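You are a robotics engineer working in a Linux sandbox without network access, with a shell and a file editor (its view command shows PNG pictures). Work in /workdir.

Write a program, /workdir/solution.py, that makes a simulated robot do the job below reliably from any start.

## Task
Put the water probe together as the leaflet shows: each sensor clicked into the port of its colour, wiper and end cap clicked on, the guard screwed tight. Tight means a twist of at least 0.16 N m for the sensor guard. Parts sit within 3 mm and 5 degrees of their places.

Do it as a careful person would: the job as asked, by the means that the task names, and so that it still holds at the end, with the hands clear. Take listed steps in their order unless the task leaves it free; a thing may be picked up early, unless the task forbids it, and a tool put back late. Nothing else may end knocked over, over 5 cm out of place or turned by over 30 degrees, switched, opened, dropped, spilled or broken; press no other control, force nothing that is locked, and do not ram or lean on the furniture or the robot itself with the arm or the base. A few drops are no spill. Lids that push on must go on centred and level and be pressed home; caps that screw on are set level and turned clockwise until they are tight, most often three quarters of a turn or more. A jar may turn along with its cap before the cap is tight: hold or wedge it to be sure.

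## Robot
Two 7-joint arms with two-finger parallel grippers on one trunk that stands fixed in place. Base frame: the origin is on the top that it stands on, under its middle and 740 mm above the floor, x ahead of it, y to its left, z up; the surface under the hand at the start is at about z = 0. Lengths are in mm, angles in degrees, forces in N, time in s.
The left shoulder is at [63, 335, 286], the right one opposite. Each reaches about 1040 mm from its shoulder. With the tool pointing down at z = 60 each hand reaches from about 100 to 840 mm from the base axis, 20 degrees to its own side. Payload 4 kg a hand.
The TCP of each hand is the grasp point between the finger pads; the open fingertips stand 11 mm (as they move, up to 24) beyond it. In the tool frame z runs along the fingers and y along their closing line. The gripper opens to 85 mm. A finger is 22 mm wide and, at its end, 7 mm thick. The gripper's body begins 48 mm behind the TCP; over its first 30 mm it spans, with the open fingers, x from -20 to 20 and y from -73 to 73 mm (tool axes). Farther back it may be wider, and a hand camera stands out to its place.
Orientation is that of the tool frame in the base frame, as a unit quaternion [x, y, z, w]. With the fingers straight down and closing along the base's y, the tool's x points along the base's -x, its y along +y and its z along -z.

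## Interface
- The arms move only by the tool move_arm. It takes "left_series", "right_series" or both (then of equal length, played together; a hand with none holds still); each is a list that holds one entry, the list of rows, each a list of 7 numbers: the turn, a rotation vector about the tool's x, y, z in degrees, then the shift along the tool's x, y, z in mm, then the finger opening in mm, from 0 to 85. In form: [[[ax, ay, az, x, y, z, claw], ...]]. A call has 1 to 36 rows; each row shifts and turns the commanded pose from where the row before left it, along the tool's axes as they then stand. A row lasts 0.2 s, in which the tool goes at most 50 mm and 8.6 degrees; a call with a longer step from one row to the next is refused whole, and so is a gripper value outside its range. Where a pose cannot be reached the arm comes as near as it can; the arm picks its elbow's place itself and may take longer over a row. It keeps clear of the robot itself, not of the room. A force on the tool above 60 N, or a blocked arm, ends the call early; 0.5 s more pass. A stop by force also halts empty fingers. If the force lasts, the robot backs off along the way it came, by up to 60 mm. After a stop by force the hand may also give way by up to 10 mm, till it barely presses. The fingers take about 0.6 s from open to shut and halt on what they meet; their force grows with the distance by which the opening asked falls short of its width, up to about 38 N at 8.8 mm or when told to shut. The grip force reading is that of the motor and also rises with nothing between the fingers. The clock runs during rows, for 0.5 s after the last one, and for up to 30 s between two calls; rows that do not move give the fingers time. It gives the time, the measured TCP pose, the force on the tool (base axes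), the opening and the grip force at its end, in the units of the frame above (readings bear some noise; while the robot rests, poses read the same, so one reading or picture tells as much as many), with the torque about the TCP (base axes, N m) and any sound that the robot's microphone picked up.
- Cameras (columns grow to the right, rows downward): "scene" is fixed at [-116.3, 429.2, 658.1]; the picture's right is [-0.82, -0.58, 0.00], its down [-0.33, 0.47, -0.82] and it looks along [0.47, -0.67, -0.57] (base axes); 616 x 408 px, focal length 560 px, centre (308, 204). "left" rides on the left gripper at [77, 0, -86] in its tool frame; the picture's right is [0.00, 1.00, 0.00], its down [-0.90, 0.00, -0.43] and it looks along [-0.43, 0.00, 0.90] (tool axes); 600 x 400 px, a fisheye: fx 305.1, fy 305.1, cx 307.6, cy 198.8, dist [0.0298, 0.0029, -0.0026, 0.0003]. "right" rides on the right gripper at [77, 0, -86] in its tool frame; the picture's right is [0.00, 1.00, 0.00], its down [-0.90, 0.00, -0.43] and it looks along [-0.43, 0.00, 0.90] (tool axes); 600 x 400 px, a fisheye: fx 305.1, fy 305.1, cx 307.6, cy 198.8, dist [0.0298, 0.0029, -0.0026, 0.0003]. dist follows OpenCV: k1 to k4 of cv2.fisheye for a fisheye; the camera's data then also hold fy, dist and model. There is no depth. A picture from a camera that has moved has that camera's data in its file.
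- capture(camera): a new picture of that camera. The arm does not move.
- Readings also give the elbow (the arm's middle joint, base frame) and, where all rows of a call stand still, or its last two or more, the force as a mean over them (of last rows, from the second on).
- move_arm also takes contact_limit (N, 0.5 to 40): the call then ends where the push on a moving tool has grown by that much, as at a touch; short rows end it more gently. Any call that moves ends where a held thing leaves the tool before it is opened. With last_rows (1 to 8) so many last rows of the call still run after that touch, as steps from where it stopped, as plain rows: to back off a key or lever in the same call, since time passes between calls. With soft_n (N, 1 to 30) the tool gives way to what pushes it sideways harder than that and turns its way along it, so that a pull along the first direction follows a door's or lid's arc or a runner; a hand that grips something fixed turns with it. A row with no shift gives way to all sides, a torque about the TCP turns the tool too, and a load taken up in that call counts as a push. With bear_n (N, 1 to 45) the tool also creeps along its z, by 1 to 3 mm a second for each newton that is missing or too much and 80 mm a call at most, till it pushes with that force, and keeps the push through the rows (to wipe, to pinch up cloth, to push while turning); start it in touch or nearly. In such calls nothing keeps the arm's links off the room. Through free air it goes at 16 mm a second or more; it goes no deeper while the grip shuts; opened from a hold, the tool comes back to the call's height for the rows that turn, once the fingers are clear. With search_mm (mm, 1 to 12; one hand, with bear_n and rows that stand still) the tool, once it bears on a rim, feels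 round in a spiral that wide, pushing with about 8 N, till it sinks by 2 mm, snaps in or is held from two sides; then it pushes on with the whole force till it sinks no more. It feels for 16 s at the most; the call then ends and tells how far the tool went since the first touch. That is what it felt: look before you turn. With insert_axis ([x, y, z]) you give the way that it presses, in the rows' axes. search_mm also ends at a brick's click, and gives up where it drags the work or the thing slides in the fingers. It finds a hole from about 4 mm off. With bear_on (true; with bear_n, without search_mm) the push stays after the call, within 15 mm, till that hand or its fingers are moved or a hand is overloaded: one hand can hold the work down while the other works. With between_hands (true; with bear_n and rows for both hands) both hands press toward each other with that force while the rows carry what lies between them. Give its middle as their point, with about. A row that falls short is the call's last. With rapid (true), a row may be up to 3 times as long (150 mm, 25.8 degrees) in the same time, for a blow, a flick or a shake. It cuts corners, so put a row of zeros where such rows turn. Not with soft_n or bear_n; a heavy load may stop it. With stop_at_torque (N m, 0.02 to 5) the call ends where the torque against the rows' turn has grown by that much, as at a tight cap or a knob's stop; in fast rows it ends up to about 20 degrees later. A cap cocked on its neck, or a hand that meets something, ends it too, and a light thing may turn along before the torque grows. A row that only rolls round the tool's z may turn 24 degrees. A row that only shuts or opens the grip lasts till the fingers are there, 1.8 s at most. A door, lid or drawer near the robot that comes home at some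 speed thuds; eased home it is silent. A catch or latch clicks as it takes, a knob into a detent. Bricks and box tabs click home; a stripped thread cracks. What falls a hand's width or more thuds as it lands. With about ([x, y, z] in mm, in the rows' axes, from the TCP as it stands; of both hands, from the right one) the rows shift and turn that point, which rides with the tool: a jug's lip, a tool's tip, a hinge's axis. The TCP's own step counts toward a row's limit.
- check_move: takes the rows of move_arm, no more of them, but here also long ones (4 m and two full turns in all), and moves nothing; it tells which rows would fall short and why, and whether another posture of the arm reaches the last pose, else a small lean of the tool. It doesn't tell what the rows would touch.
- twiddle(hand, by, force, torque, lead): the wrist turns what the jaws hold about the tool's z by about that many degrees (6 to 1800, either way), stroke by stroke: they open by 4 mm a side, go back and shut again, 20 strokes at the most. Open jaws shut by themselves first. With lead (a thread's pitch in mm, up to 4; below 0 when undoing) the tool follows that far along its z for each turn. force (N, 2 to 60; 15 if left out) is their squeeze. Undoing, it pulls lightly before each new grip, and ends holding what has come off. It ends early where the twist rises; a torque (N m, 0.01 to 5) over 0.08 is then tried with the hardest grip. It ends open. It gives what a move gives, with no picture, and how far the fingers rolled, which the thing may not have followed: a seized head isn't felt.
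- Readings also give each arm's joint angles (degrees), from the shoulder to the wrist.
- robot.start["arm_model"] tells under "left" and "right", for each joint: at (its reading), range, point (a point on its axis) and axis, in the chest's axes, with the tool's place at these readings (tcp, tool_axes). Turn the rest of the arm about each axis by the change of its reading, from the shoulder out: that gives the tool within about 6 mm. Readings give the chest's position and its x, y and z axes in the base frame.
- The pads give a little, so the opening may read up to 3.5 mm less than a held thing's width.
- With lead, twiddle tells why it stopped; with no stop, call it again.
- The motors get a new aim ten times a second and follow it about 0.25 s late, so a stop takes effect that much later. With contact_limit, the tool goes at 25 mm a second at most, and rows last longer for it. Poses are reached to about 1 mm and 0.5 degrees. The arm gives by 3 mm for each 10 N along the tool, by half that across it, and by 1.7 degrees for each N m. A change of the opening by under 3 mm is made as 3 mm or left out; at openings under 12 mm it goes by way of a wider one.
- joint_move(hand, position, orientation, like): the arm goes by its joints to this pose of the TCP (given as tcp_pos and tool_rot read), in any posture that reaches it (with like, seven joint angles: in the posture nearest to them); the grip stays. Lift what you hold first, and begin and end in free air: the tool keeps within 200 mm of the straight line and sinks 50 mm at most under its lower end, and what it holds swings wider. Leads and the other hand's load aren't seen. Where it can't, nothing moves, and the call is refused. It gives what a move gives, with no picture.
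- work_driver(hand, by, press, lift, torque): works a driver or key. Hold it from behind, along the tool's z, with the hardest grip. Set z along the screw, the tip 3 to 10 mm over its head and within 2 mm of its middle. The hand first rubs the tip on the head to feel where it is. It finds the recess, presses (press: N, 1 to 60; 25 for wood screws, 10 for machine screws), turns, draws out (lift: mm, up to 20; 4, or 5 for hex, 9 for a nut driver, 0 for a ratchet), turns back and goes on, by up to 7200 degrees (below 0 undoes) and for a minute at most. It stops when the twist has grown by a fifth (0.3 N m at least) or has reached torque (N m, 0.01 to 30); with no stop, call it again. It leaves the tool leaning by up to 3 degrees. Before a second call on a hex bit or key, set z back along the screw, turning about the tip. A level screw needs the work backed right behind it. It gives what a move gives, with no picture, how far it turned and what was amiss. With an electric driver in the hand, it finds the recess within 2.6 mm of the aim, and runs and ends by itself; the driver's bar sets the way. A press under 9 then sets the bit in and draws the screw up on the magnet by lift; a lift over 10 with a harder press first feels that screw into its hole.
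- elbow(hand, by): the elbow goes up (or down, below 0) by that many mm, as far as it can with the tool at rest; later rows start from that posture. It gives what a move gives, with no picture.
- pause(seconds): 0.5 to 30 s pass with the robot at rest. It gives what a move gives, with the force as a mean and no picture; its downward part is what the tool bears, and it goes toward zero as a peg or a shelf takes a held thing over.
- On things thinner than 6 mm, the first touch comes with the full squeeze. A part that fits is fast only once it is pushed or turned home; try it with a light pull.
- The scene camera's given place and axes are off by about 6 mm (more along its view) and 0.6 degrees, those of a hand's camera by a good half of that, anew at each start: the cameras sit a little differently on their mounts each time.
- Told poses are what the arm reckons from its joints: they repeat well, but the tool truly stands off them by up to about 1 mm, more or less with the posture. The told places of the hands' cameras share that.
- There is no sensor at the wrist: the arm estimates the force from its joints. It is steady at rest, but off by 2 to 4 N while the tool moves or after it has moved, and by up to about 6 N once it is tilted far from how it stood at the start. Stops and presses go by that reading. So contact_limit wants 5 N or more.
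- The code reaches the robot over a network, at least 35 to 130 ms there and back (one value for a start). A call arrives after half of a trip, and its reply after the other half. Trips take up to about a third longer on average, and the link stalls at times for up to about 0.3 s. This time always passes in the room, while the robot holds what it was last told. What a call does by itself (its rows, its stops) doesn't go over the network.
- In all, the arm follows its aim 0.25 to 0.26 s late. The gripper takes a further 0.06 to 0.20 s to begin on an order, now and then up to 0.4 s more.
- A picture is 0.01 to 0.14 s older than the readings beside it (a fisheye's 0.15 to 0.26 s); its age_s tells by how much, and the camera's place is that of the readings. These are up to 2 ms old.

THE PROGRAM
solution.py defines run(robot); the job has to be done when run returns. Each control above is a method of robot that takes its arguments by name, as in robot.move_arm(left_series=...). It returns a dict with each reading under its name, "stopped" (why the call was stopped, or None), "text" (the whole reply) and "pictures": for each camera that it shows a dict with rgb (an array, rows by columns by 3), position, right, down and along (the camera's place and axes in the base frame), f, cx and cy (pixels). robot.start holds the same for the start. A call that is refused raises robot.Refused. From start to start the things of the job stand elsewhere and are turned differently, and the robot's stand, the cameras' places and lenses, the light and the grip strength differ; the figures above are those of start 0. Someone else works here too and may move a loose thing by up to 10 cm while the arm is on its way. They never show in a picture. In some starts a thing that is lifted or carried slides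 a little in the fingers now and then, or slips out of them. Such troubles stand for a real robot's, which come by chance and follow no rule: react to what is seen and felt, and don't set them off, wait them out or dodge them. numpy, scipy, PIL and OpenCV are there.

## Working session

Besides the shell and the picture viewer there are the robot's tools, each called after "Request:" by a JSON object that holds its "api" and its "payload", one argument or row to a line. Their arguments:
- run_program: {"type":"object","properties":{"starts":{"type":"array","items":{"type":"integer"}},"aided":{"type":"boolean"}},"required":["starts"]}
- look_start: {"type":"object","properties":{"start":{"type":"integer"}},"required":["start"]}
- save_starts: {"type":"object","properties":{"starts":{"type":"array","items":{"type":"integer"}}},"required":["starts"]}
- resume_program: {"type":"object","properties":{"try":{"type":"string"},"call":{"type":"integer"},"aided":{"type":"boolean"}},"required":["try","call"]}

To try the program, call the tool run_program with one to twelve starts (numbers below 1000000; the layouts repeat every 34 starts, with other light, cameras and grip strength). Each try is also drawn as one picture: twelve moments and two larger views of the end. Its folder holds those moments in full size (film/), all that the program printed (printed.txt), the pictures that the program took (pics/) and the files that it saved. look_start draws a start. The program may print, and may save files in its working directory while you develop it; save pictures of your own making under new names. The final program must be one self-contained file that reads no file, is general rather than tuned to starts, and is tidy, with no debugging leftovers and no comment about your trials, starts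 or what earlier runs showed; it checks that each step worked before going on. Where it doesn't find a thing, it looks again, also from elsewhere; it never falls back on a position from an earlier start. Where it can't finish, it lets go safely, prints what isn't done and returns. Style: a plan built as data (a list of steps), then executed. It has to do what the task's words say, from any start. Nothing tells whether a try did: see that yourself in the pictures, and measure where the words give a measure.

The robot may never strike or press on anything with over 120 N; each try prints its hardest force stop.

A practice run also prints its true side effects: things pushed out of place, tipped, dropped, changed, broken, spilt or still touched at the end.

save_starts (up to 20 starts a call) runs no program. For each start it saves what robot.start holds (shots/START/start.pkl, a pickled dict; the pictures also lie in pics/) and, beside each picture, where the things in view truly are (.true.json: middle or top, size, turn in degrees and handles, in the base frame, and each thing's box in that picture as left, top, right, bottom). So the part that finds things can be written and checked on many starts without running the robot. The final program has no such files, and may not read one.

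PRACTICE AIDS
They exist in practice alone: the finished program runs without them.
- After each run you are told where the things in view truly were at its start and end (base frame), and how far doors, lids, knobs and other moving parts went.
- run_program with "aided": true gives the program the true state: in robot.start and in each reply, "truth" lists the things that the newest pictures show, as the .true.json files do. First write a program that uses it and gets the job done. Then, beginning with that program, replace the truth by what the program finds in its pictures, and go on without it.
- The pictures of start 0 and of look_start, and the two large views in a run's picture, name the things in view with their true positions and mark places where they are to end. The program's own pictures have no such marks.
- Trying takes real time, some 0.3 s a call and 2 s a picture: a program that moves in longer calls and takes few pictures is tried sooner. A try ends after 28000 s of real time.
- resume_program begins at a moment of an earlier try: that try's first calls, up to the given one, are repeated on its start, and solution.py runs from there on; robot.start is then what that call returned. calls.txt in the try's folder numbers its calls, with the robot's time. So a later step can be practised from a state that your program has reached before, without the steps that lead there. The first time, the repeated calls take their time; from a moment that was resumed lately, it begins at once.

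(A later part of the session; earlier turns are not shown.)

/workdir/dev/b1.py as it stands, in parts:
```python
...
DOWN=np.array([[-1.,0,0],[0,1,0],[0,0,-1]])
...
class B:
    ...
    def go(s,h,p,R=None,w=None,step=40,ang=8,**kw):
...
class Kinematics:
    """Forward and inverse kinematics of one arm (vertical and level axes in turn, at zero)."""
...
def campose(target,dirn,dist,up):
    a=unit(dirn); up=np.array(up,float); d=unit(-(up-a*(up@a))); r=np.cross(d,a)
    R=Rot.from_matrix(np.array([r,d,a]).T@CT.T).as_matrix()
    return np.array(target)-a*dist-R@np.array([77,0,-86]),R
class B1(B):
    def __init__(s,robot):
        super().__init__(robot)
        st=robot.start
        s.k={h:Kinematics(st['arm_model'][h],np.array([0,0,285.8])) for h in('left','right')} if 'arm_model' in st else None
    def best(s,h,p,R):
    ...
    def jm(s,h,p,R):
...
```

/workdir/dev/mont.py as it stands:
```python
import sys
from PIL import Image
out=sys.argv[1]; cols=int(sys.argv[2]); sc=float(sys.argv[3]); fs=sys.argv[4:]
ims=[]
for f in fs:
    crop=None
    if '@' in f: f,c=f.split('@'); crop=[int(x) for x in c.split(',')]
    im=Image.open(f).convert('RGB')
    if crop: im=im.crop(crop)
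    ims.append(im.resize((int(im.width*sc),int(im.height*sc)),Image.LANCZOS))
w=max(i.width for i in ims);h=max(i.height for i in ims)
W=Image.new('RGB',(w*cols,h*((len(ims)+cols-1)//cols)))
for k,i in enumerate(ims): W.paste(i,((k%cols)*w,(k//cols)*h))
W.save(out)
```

Request:
{"api": "run_program", "payload": {
  "starts": [0]
}}

```text
start 0: the program ran to its end; ended at 100 s after 32 calls; force stops 0; side effects: none; picture: runs/006_start0/film.png
truly, at the start (base frame, mm): blue sensor middle [212.0, -20.0, 40.0], turned -90.0 degrees; red sensor middle [212.0, -110.0, 43.0], turned -90.0 degrees; yellow sensor middle [212.0, -65.0, 44.0], turned -90.0 degrees; green sensor middle [212.0, 25.0, 44.0], turned -90.0 degrees; wiper middle [254.0, 17.0, 16.0], turned -178.0 degrees; sensor guard middle [221.0, -260.0, 37.0], turned 149.0 degrees; end cap middle [334.0, -281.0, 17.0], turned 177.0 degrees; water probe leaflet middle [498.0, -81.0, 143.0], turned -89.0 degrees; probe body middle [272.0, -170.0, 46.0], turned -90.0 degrees; grey work board middle [287.0, -170.0, 11.0], turned -90.0 degrees
truly, at the end (base frame, mm): blue sensor middle [200.0, 67.0, 40.0], turned -93.0 degrees; red sensor middle [198.0, -22.0, 43.0], turned -91.0 degrees; yellow sensor middle [199.0, 23.0, 44.0], turned -91.0 degrees; green sensor middle [200.0, 113.0, 44.0], turned -91.0 degrees; wiper middle [243.0, 103.0, 16.0], turned 121.0 degrees; sensor guard middle [209.0, -174.0, 37.0], turned -32.0 degrees; end cap middle [318.0, -194.0, 17.0], turned 174.0 degrees; water probe leaflet middle [500.0, -81.0, 144.0], turned -90.0 degrees; probe body middle [258.0, -83.0, 46.0], turned -91.0 degrees; grey work board middle [273.0, -83.0, 11.0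], turned -91.0 degrees
 115.  109.   -4.   72. -107.] got [124.8, 6.7, 109.0, 109.4, -6.4, 72.9, -103.8] None t 20.9 1.8
go right [ 330 -200  300] err [0.5 0.1 0.1] [ 0.2  0.  -0. ] stop None F [-0.9, 1.5, -1.1] w 85.1 J [124.5, 6.4, 108.4, 109.3, -6.2, 72.9, -104.2] t 22.5 0.8
jm right [ 350 -450  350] err [ 0.3 -0.4  0.3] like [  79.    5.  110.  100.   -4.   82. -149.] got [73.5, 7.2, 107.3, 99.9, -7.0, 82.1, -145.4] None t 25.8 1.8
jm left [350 100 350] err [ 0.1  0.3 -0.1] like [ 42.   8.   5.  90.  -1.  82. 143.] got [41.1, 7.9, 3.4, 90.0, -0.4, 82.2, 142.3] None t 33.4 4.3
jm left [300.  -0. 368.] err [0.  0.2 0.4] like [ 23.  34. -30.  63. -10. 109. -54.] got [24.5, 33.3, -27.8, 62.8, -11.3, 108.9, -52.7] None t 44.0 5.9
no ik left [ 3.70631917e+02 -1.55579188e-14  5.95585761e+02]
refused it found no way there; nothing moved [  15.   97. -130.   51.  -10.  103.   51.]
jm left [350 100 350] err [ 0.2  0.2 -0.2] like [-14.  22. -75.  88.  21.  86. 119.] got [-14.5, 21.9, -75.1, 88.3, 21.2, 86.1, 119.0] None t 53.6 5.2
jm left [280  17 200] err [0.1 0.  0.1] like [ 15.  27. -55. 106.  25.  60.  99.] got [15.6, 26.9, -55.0, 106.1, 25.4, 60.3, 99.1] None t 55.7 1.3
jm left [280.  17.  78.] err [-0.  -0.4 -0.5] like [ 18.  45. -40. 103.  15.  53. 118.] got [18.1, 45.7, -40.5, 103.2, 15.3, 53.0, 117.3] None t 57.4 1.0
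jm left [251.  20.  67.] err [-1.2  1.  -0.3] like [ 84.  39.  40. 112. -33.  51.  21.] got [84.1, 39.7, 40.6, 112.4, -32.8, 51.3, 21.1] None t 63.1 8.0
jm left [280  17 220] err [-0.2  0.4  0.4] like [ 21.  22. -45. 104.  17.  61. 108.] got [21.1, 21.4, -45.1, 104.3, 17.3, 61.3, 107.5] None t 68.4 4.8
jm left [ 189. -241.  134.] err [ 0.1  0.  -0.1] like [  73.   44.  -30.   88. -121.  -58.   48.] got [72.1, 44.7, -31.4, 88.0, -120.7, -59.0, 47.4] None t 76.1 4.7
jm left [ 280. -165.   89.] err [-0.1  0.6 -0.1] like [  1.  79. -50. 102. -48.  34. 146.] got [1.3, 79.3, -50.1, 102.0, -48.2, 33.5, 146.2] None t 83.1 7.8
jm left [350 100 350] err [0.4 0.2 0.5] like [ -8.  16. -60.  88.  14.  84. 127.] got [-7.5, 15.5, -59.5, 88.4, 13.5, 83.7, 127.5] None t 87.2 2.6
jm right [ 211. -344.  127.] err [ 0.  -0.2 -0.2] like [-82.  22. -35. 144. -19.  41. -33.] got [-79.7, 21.0, -31.6, 144.0, -20.2, 42.0, -31.8] None t 94.7 4.5
jm right [ 350 -450  350] err [-0.1 -0.2  0.2] like [-131.  -21.  -80.   97.  -21.   87. -128.] got [-131.4, -22.2, -79.0, 96.6, -21.7, 88.1, -126.0] None t 100.4 3.3
refused it found no way there; nothing moved [-11. 101. -25. 125.  90. -68.  42.]
```

```bash
cd /workdir/runs/006_start0; head -8 printed.txt | cut -c1-220; ls *.png; python3 ../../dev/mont.py ../../pics/m.png 3 1 grip_side.png grip_side12.png grip_front12.png grip_front.png own12.png pole1.png wip1.png wip2.png guard1.png guard2.png guard3.png
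```

```text
jm left [400 300 380] err [-0.4 -0.4 -0.1] like [-57.  23. -90.  88.  23.  92. 148.] got [-57.4, 23.3, -90.2, 87.7, 23.2, 92.2, 148.1] None t 4.7 3.0
jm right [ 330 -200  300] err [-0.1  0.3 -0.3] like [  92.   44.  120.  109.  -37.   95. -147.] got [91.5, 44.8, 120.4, 109.2, -37.3, 95.9, -146.6] None t 7.6 1.9
jm left [320. -25. 420.] err [-0.7  0.1 -0.4] like [-65.  13. -95. 114. 127. -49.  93.] got [-64.3, 14.6, -96.2, 114.3, 128.1, -46.9, 92.1] None t 16.1 5.2
go right [ 330 -200  300] err [-0.1  0.1 -0.3] [0. 0. 0.] stop None F [-1.6, 0.5, 1.0] w 11.6 J [91.8, 44.6, 120.8, 109.6, -37.4, 95.6, -146.4] t 17.6 0.8
jm right [ 330 -200  300] err [-0.4 -0.2  0.2] like [ 133.    4.  115.  109.   -4.   72. -107.] got [124.8, 6.7, 109.0, 109.4, -6.4, 72.9, -103.8] None t 20.9 1.8
go right [ 330 -200  300] err [0.5 0.1 0.1] [ 0.2  0.  -0. ] stop None F [-0.9, 1.5, -1.1] w 85.1 J [124.5, 6.4, 108.4, 109.3, -6.2, 72.9, -104.2] t 22.5 0.8
jm right [ 350 -450  350] err [ 0.3 -0.4  0.3] like [  79.    5.  110.  100.   -4.   82. -149.] got [73.5, 7.2, 107.3, 99.9, -7.0, 82.1, -145.4] None t 25.8 1.8
jm left [350 100 350] err [ 0.1  0.3 -0.1] like [ 42.   8.   5.  90.  -1.  82. 143.] got [41.1, 7.9, 3.4, 90.0, -0.4, 82.2, 142.3] None t 33.4 4.3
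film.png
grip_front.png
grip_front12.png
grip_side.png
grip_side12.png
guard1.png
guard2.png
guard3.png
own12.png
pole1.png
wip1.png
wip2.png
```

View /workdir/runs/006_start0/film.png

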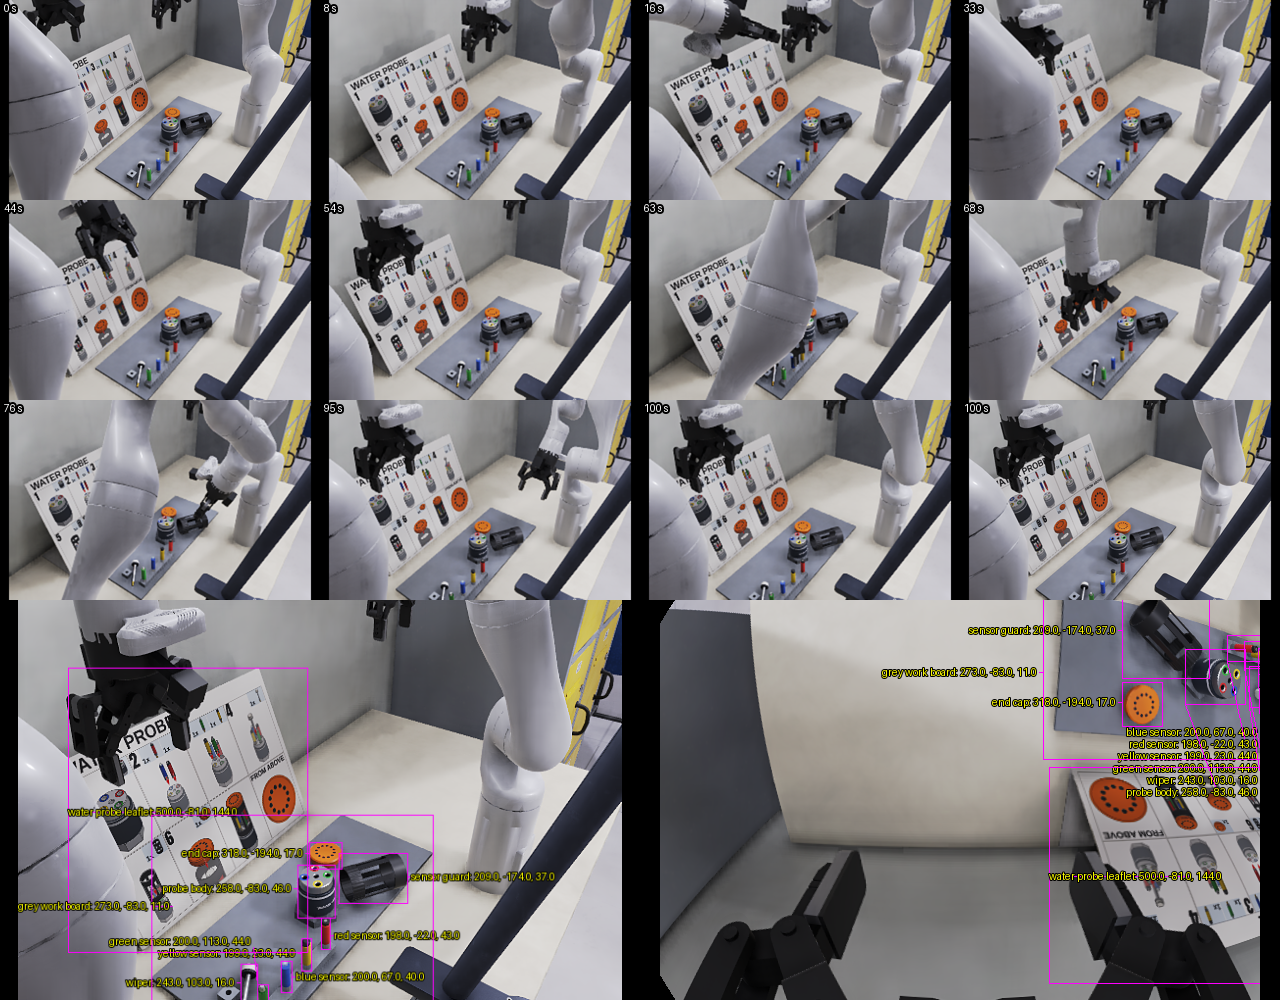

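View /workdir/pics/m.png

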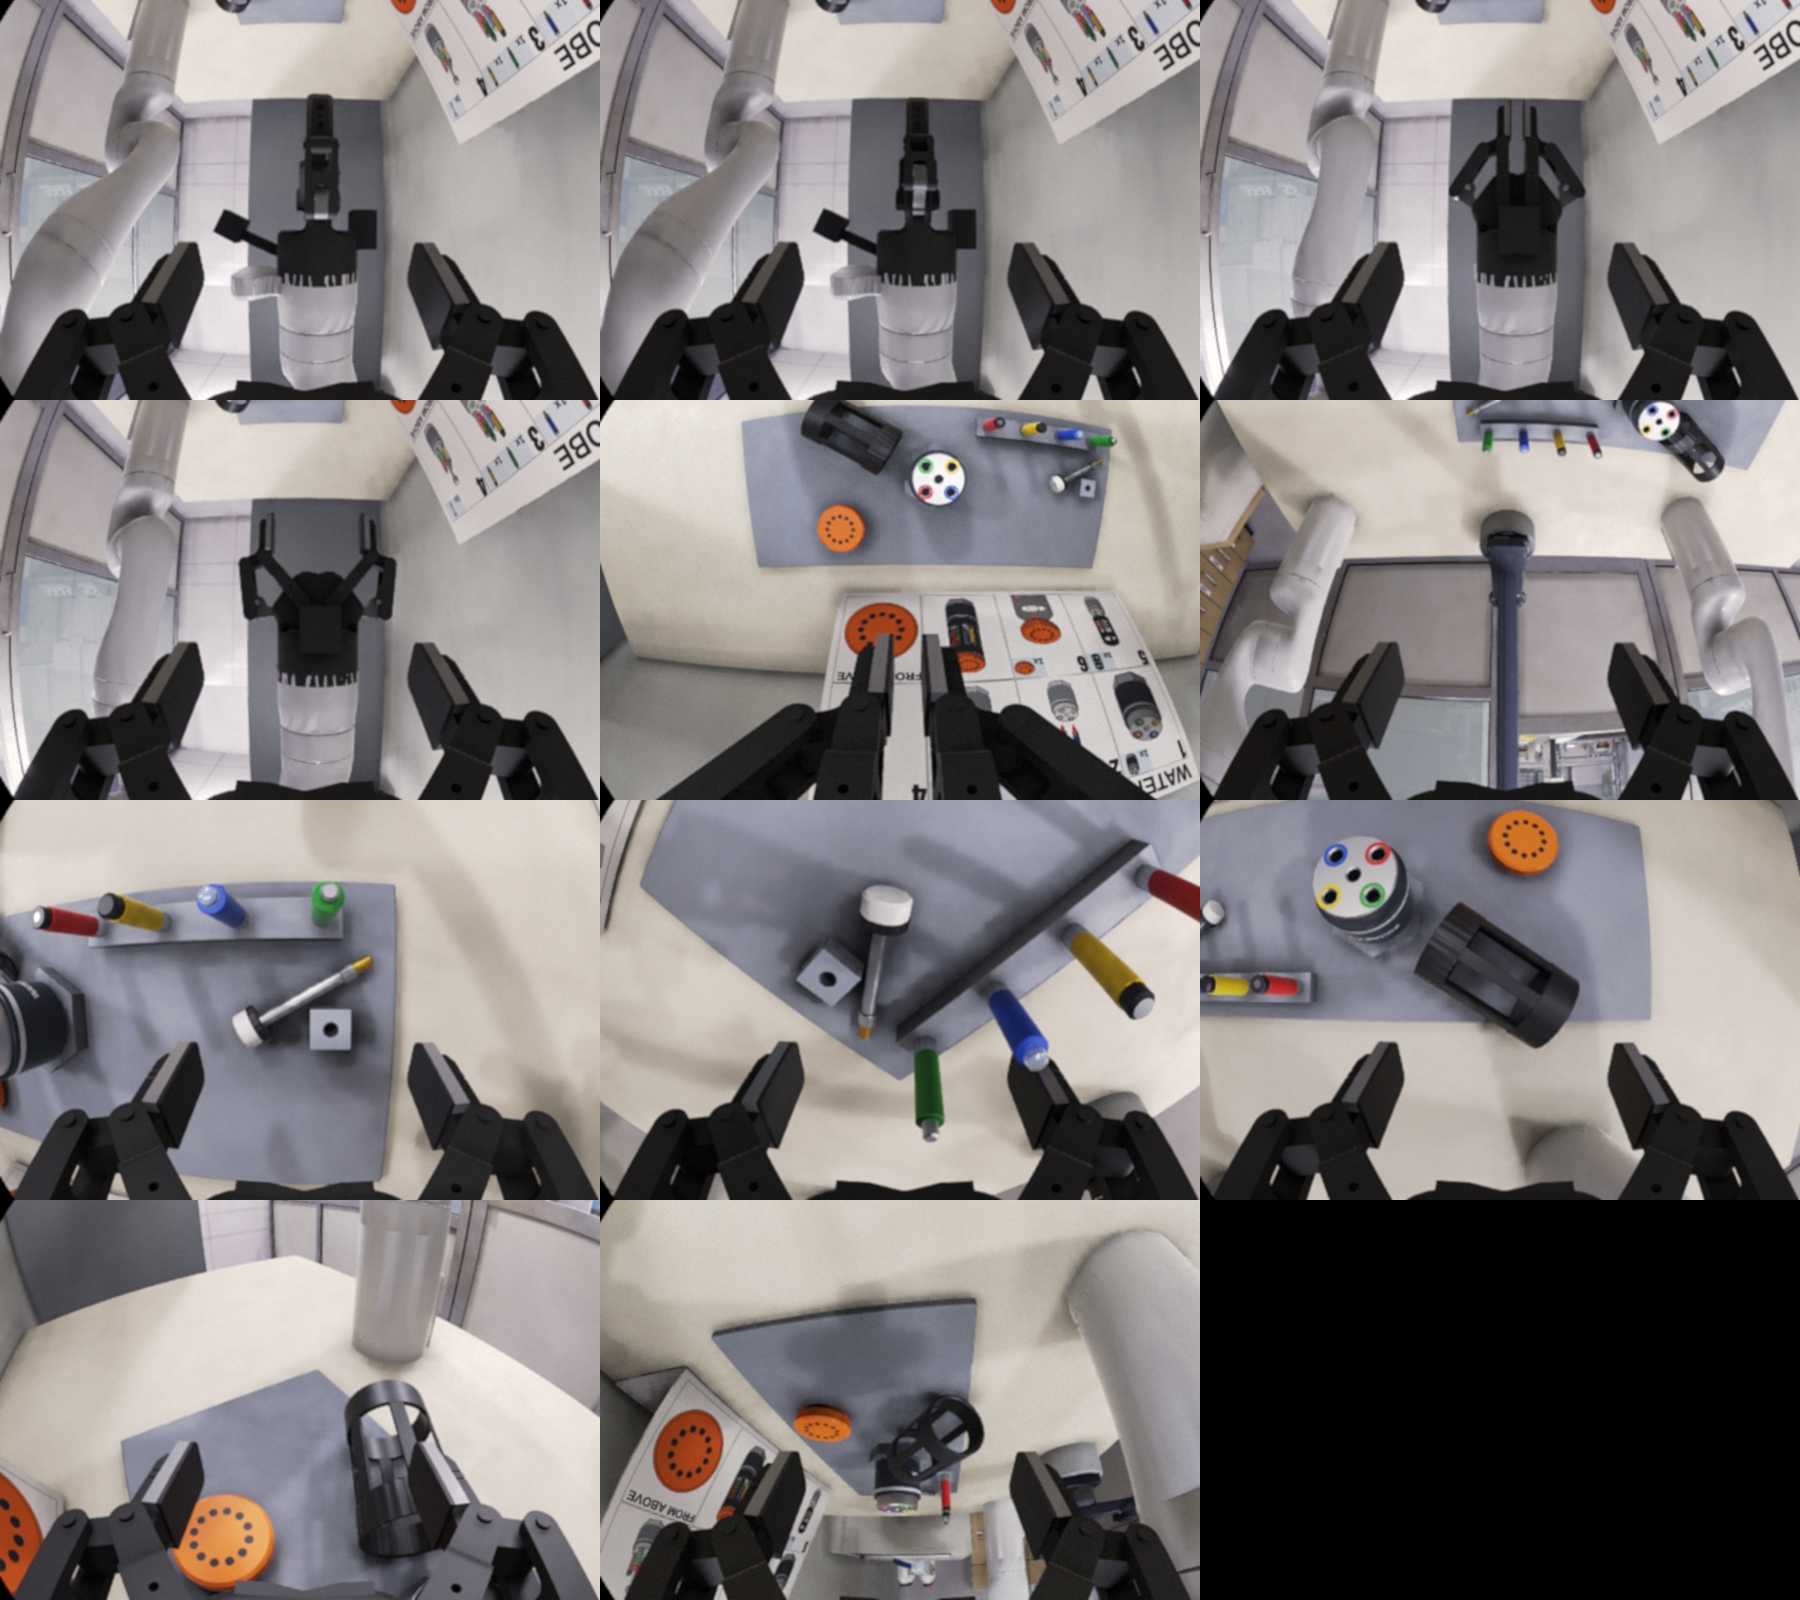

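```bash
cd /workdir/runs/006_start0; python3 ../../dev/mont.py ../../pics/m.png 3 2.5 guard1.png@180,70,420,270 guard2.png@280,170,520,370 ../004_start0/top3.png@20,0,260,200 wip1.png@180,70,420,270 wip2.png@180,70,420,270 guard3.png@200,150,440,350; cat calls.txt | tail -12
```

```text
19 57.4 s capture
20 63.1 s joint_move
21 63.2 s capture
22 68.4 s joint_move
23 76.1 s joint_move
24 76.2 s capture
25 83.1 s joint_move
26 83.2 s capture
27 87.2 s joint_move
28 94.7 s joint_move
29 94.7 s capture
30 100.4 s joint_move
```

View /workdir/pics/m.png

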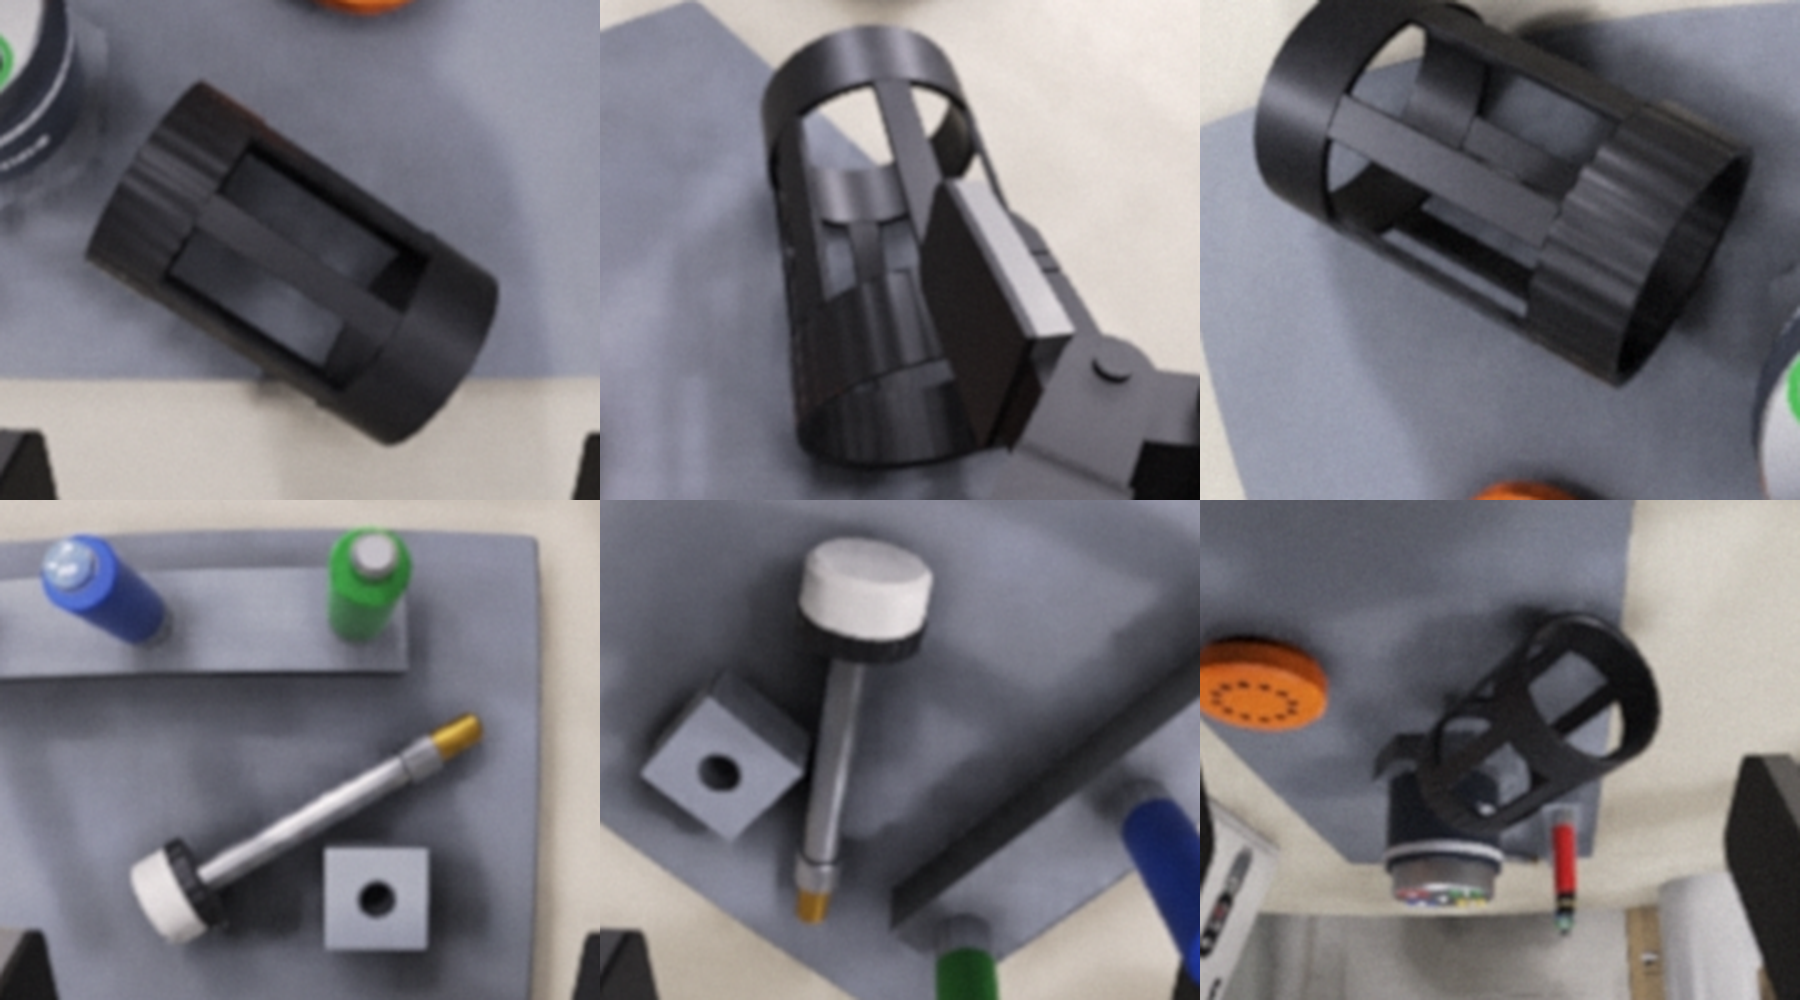

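```bash
cd /workdir; cat > dev/b2.py <<'E'
START0=pickle.load(open('/workdir/shots/0/start.pkl','rb')) if False else None
E
python3 - <<'E'
import pickle
d=pickle.load(open('/workdir/shots/0/start.pkl','rb'))
s=open('/workdir/dev/b1.py').read()
s=s.replace("s.k={h:Kinematics(st['arm_model'][h],np.array([0,0,285.8])) for h in('left','right')} if 'arm_model' in st else None","s.k={h:Kinematics(MODEL[h],np.array([0,0,285.8])) for h in('left','right')}")
s+="\nMODEL="+repr(d['arm_model'])+"\ndef tr(r,*names):\n    return [(t['name'][:6],t['centre'],t['yaw'],t['tilt']) for t in r.get('truth',[]) if any(n in t['name'] for n in names)]\n"
open('/workdir/dev/b2.py','w').write(s)
E
cat dev/b2.py > solution.py; cat >> solution.py <<'E'
def run(robot):
    print(list(robot.start.keys()))
    b=B1(robot)
    for i in range(2):
        r=robot.pause(seconds=10); print(tr(r,'body','leaf'))
    b.jm('left',[280,-100,250],DOWN); print(tr(b.last,'body','leaf'))
    b.jm('left',[272,-170,115],DOWN); print(tr(b.last,'body','leaf'))
    b.jm('left',[280,-100,250],DOWN); print(tr(b.last,'body','leaf'))
    p,R=campose([221,-260,37],[-.5,-.8,-.8],230,[0,0,1])
    b.jm('left',p+[0,0,100],R); print(tr(b.last,'body','leaf'))
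    for i in range(5):
        b.go('left',p+[0,0,80-20*i],R,contact_limit=8);print(tr(b.last,'body','leaf'))
E
```

```text
(no output)
```

Request:
{"api": "resume_program", "payload": {
  "try": "runs/006_start0",
  "call": 23,
  "aided": true
}}

```text
start 0: the program ran to its end; ended at 122 s after 11 calls; force stops 0; side effects: none; picture: runs/007_start0/film.png
truly, at the start (base frame, mm): blue sensor middle [212.0, -20.0, 40.0], turned -90.0 degrees; red sensor middle [212.0, -110.0, 43.0], turned -90.0 degrees; yellow sensor middle [212.0, -65.0, 44.0], turned -90.0 degrees; green sensor middle [212.0, 25.0, 44.0], turned -90.0 degrees; wiper middle [254.0, 17.0, 16.0], turned -178.0 degrees; sensor guard middle [221.0, -260.0, 37.0], turned 149.0 degrees; end cap middle [334.0, -281.0, 17.0], turned 177.0 degrees; water probe leaflet middle [498.0, -81.0, 143.0], turned -89.0 degrees; probe body middle [272.0, -170.0, 46.0], turned -90.0 degrees; grey work board middle [287.0, -170.0, 11.0], turned -90.0 degrees
truly, at the end (base frame, mm): blue sensor middle [228.0, -14.0, 40.0], turned -94.0 degrees; red sensor middle [227.0, -104.0, 43.0], turned -90.0 degrees; yellow sensor middle [227.0, -59.0, 44.0], turned -90.0 degrees; green sensor middle [228.0, 31.0, 44.0], turned -90.0 degrees; wiper middle [269.0, 21.0, 16.0], turned -169.0 degrees; sensor guard middle [235.0, -252.0, 37.0], turned 148.0 degrees; end cap middle [349.0, -275.0, 17.0], turned 177.0 degrees; probe body middle [287.0, -164.0, 46.0], turned -90.0 degrees; grey work board middle [302.0, -164.0, 11.0], turned -90.0 degrees; water probe leaflet middle [502.0, -81.0, 144.0], turned -90.0 degrees
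position', 'chest axes', 'truth', 'pictures', 'arm_model']
[('probe ', [287.0, -164.0, 46.0], -90.0, 0), ('water ', [498.0, -81.0, 143.0], -89.0, 0)]
[('probe ', [287.0, -164.0, 46.0], -90.0, 0), ('water ', [498.0, -81.0, 143.0], -89.0, 0)]
jm left [ 280 -100  250] err [ 0.  -0.4 -0.1] like [ 63.  26.   0.  83.   0.  71. 117.] got [63.7, 26.1, 1.5, 83.2, -0.9, 70.5, 117.8] None t 107.9 6.7
[('probe ', [287.0, -164.0, 46.0], -90.0, 0), ('water ', [498.0, -81.0, 143.0], -89.0, 0)]
jm left [ 272 -170  115] err [-0.5 -0.2 -0.3] like [ 70.  42.   5.  82.  -4.  56. 116.] got [69.2, 41.9, 4.0, 82.0, -3.3, 56.2, 115.5] None t 109.5 1.4
[('probe ', [287.0, -164.0, 46.0], -90.0, 0), ('water ', [498.0, -81.0, 143.0], -89.0, 0)]
jm left [ 280 -100  250] err [-0.5  0.2  0.3] like [ 63.  26.   0.  83.   0.  71. 117.] got [64.2, 26.0, 2.3, 83.3, -1.2, 70.5, 118.1] None t 111.1 1.1
[('probe ', [287.0, -164.0, 46.0], -90.0, 0), ('water ', [498.0, -81.0, 143.0], -89.0, 0)]
jm left [ 280. -165.  189.] err [-0.4  0.4 -0.2] like [ 10.  57. -35. 105. -68.  51. 149.] got [9.7, 56.9, -35.3, 105.4, -67.9, 51.0, 148.8] None t 115.2 2.6
[('probe ', [287.0, -164.0, 46.0], -90.0, 0), ('water ', [498.0, -81.0, 143.0], -89.0, 0)]
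go left [ 280.3 -165.1  169.3] err [ 0.5 -0.6  0.1] [-0.2  0.2 -0.1] stop None F [0.5, -1.7, 1.6] w 85.1 J [9.8, 60.0, -35.0, 104.8, -68.0, 50.4, 151.1] t 116.6 1.1
[('probe ', [287.0, -164.0, 46.0], -90.0, 0), ('water ', [498.0, -81.0, 143.0], -89.0, 0)]
go left [ 280.3 -165.1  149.3] err [-0.4  0.3 -0.1] [ 0.1 -0.2  0.4] stop None F [0.4, -2.8, 1.6] w 85.1 J [9.8, 62.4, -34.9, 105.3, -68.7, 48.7, 154.2] t 118.0 0.9
[('probe ', [287.0, -164.0, 46.0], -90.0, 0), ('water ', [498.0, -81.0, 143.0], -89.0, 0)]
go left [ 280.3 -165.1  129.3] err [-0.2  0.7 -0.4] [ 0.1 -0.3 -0.2] stop None F [-0.1, -2.9, 2.3] w 85.1 J [10.2, 65.1, -34.2, 104.1, -67.8, 48.6, 155.6] t 119.3 0.9
[('probe ', [287.0, -164.0, 46.0], -90.0, 0), ('water ', [498.0, -81.0, 143.0], -89.0, 0)]
go left [ 280.3 -165.1  109.3] err [ 0.3 -0.4  0.7] [-0.3  0.3 -0.1] stop None F [1.1, -1.6, 1.4] w 85.1 J [10.3, 68.1, -33.9, 103.0, -67.6, 48.4, 157.3] t 120.6 0.9
[('probe ', [287.0, -164.0, 46.0], -90.0, 0), ('water ', [498.0, -81.0, 143.0], -89.0, 0)]
go left [ 280.3 -165.1   89.3] err [0.5 0.2 0.3] [ 0.4  0.2 -0.1] stop None F [2.4, -1.7, 2.4] w 85.1 J [10.7, 70.3, -33.2, 102.2, -67.2, 47.7, 158.3] t 122.0 1.3
[('probe ', [287.0, -164.0, 46.0], -90.0, 0), ('water ', [502.0, -81.0, 144.0], -90.0, 0)]
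```

```bash
cd /workdir; cat > dev/cam0.py <<'E'
import numpy as np, pickle, cv2
def proj(p,X):
    X=np.asarray(X,float)-p['position']
    x,y,z=X@p['right'],X@p['down'],X@p['along']
    if 'dist' in p:
        r=np.hypot(x,y)+1e-9; t=np.arctan2(r,z); k=p['dist']; t2=t*t
        s=t*(1+t2*(k[0]+t2*(k[1]+t2*(k[2]+t2*k[3]))))/r
        return np.stack([p['cx']+p['f']*s*x,p['cy']+p['fy']*s*y],-1)
    return np.stack([p['cx']+p['f']*x/z,p['cy']+p['f']*y/z],-1)
def rect(p,o,ex,ey,xr,yr,res,grid=20,gamma=1):
    xs=np.arange(xr[0],xr[1],res);ys=np.arange(yr[0],yr[1],res)
    X=np.array(o)+xs[None,:,None]*np.array(ex)+ys[:,None,None]*np.array(ey)
    uv=proj(p,X).astype(np.float32)
    im=cv2.remap(p['rgb'],uv[...,0],uv[...,1],cv2.INTER_CUBIC)
    im=(255*(im/255.)**gamma).astype(np.uint8)
    if grid:
        for g in range(int(np.ceil(xr[0]/grid))*grid,int(xr[1]),grid):
            c=int(round((g-xr[0])/res)); im[::3,c]=(0,255,255) if g else (255,0,0); cv2.putText(im,str(g),(c+1,10),0,.33,(255,0,255))
        for g in range(int(np.ceil(yr[0]/grid))*grid,int(yr[1]),grid):
            c=int(round((g-yr[0])/res)); im[c,::3]=(0,255,255) if g else (255,0,0); cv2.putText(im,str(g),(1,c-1),0,.33,(255,0,255))
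    return im
def load(f): return pickle.load(open(f,'rb'))[0]
def save(f,ims):
    h=max(i.shape[0] for i in ims)
    cv2.imwrite(f,np.hstack([np.pad(i,((0,h-i.shape[0]),(0,4),(0,0))) for i in ims])[...,::-1])
E
python3 - <<'E'
import sys; sys.path.insert(0,'dev')
from cam0 import *
d='runs/006_start0/'
ims=[rect(load(d+'grip_side12.pkl'),[330,-200,300],[-1,0,0],[0,0,-1],(-80,120),(-300,40),.45,gamma=.6),
rect(load(d+'grip_front12.pkl'),[330,-200,300],[-1,0,0],[0,0,-1],(-90,90),(-300,40),.45,gamma=.6),
rect(load(d+'grip_front.pkl'),[330,-200,300],[-1,0,0],[0,0,-1],(-90,90),(-300,40),.45,gamma=.6)]
save('pics/m.png',ims)
ims=[]
for s in (21,3,2):
    p=pickle.load(open(f'shots/{s}/start.pkl','rb'))['pictures']['scene']
    ims.append(rect(p,[0,0,0],[1,0,0],[0,0,-1],(-250,250),(-700,40),1.2,grid=50))
save('pics/m2.png',ims)
E
```

```text
(no output)
```

View /workdir/pics/m.png

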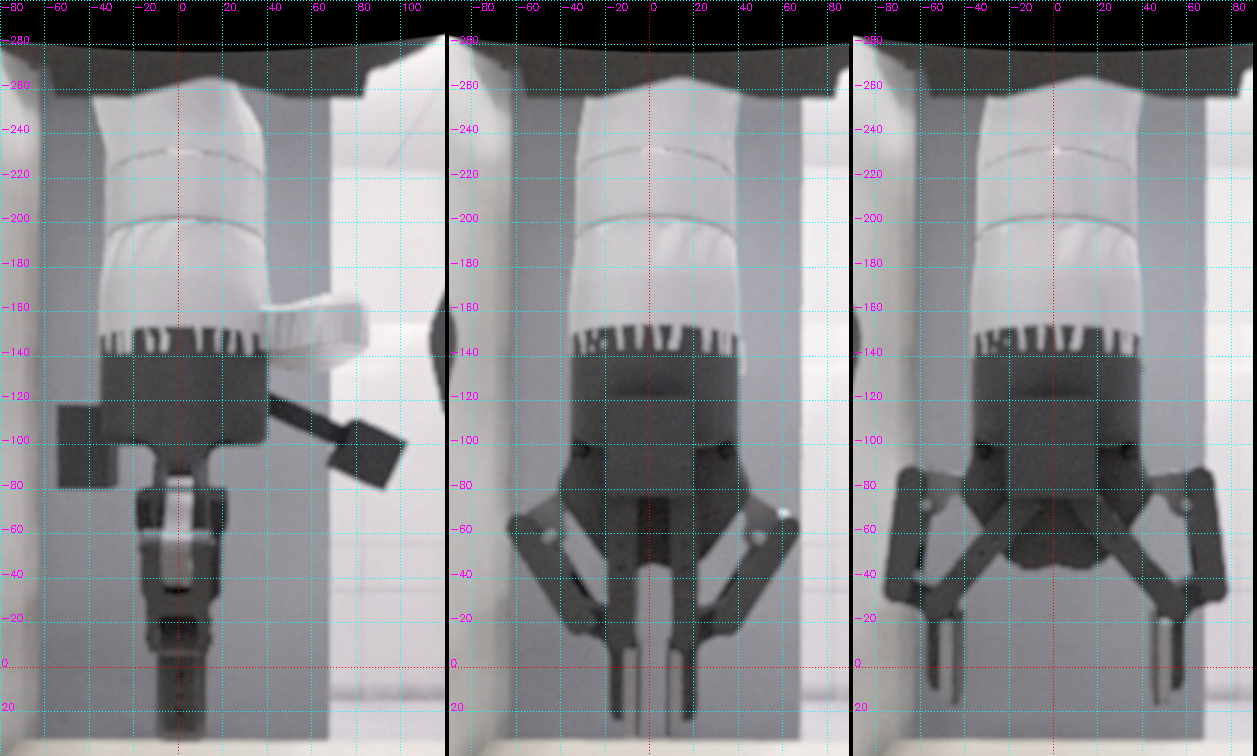

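View /workdir/pics/m2.png

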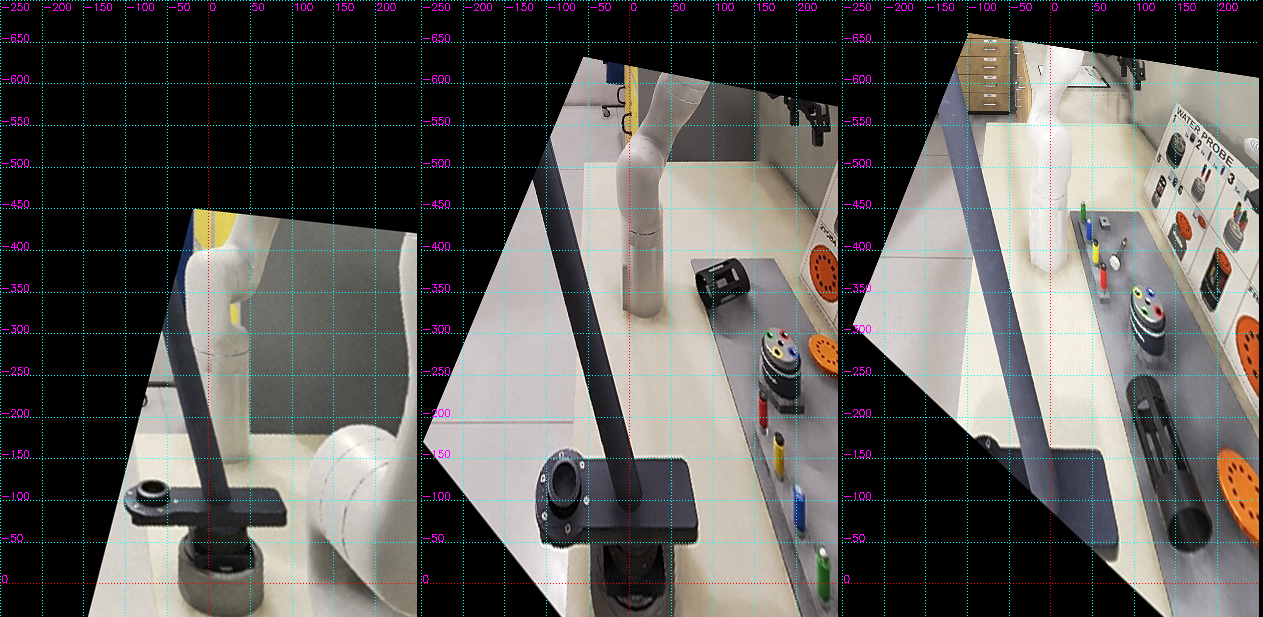

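```bash
cd /workdir; python3 - <<'E'
import sys; sys.path.insert(0,'dev')
from cam0 import *
ims=[]
for s in (12,4,2,9):
    p=pickle.load(open(f'shots/{s}/start.pkl','rb'))['pictures']['scene']
    ims.append(rect(p,[0,0,0],[1,0,0],[0,-1,0],(-250,750),(-900,900),2.4,grid=100))
save('pics/m2.png',ims)
d='runs/004_start0/'
ims=[rect(load(d+n+'.pkl'),[272,-170,83],[0,1,0],[1,0,0],(-32,32),(-32,32),.15,grid=10) for n in ('top1','top2','top3')]
ims.append(rect(load('runs/006_start0/own12.pkl'),[272,-170,83],[0,1,0],[1,0,0],(-32,32),(-32,32),.15,grid=10))
save('pics/m.png',ims)
E
```

```text
(no output)
```

View /workdir/pics/m2.png

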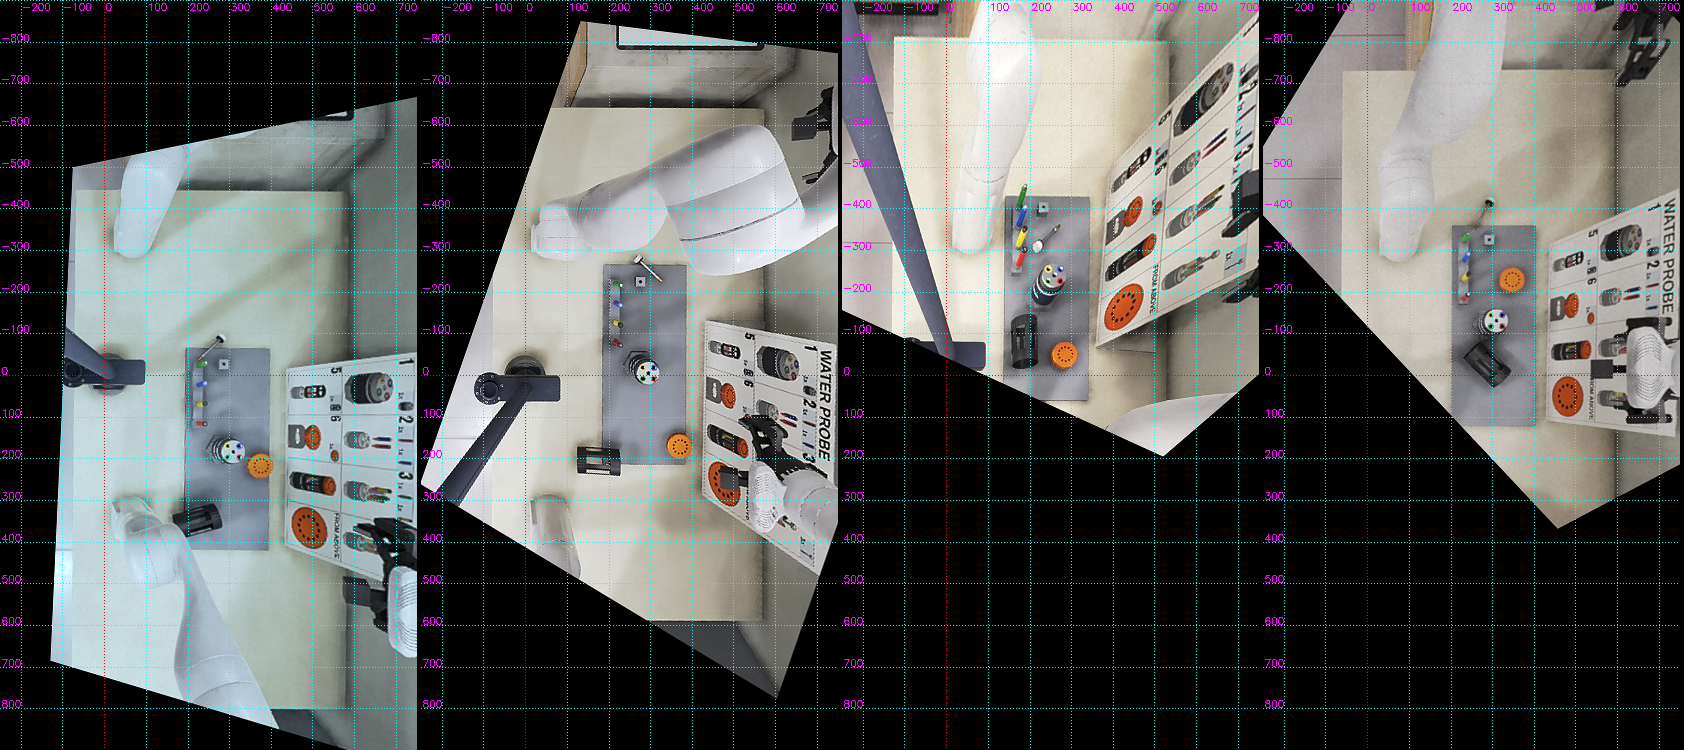

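View /workdir/pics/m.png

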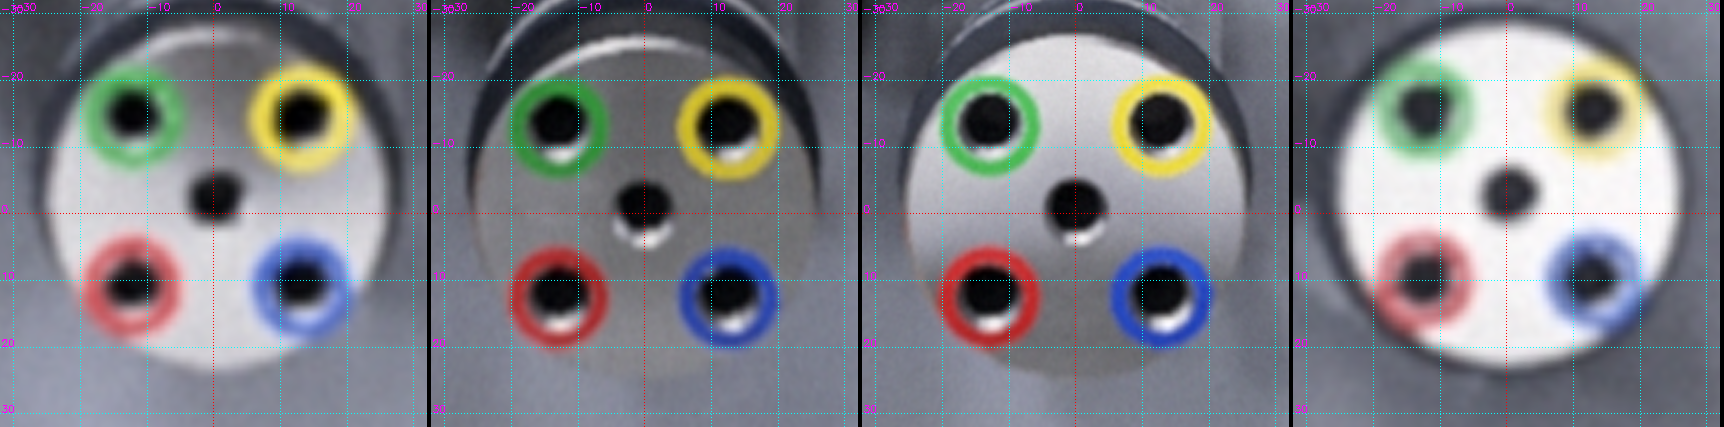

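```bash
cd /workdir; python3 - <<'E'
import sys,json; sys.path.insert(0,'dev')
from cam0 import *
def sc(s):
    p=pickle.load(open(f'shots/{s}/start.pkl','rb'))['pictures']['scene']
    b=[t for t in json.load(open(f'shots/{s}/pics/000_scene.true.json'))['things'] if 'body' in t['name']][0]['centre']
    return p,np.array([b[0]+15,b[1],0])
ims=[]
for Y in (-620,-700):
    row=[]
    for s in (0,3,21):
        p,o=sc(s); row.append(rect(p,o+[0,Y,0],[1,0,0],[0,0,-1],(-500,400),(-500,200),2.2,grid=100))
    row.append(rect(load('runs/006_start0/grip_side.pkl'),[287,-170+Y,0],[1,0,0],[0,0,-1],(-500,400),(-500,200),2.2,grid=100))
    ims.append(np.hstack(row))
row=[]
for s in (2,8,19,6):
    p,o=sc(s); row.append(rect(p,o+[0,660,0],[1,0,0],[0,0,-1],(-500,400),(-500,200),2.2,grid=100))
ims.append(np.hstack(row))
save('pics/m.png',[np.vstack(ims)])
E
```

```text
(no output)
```

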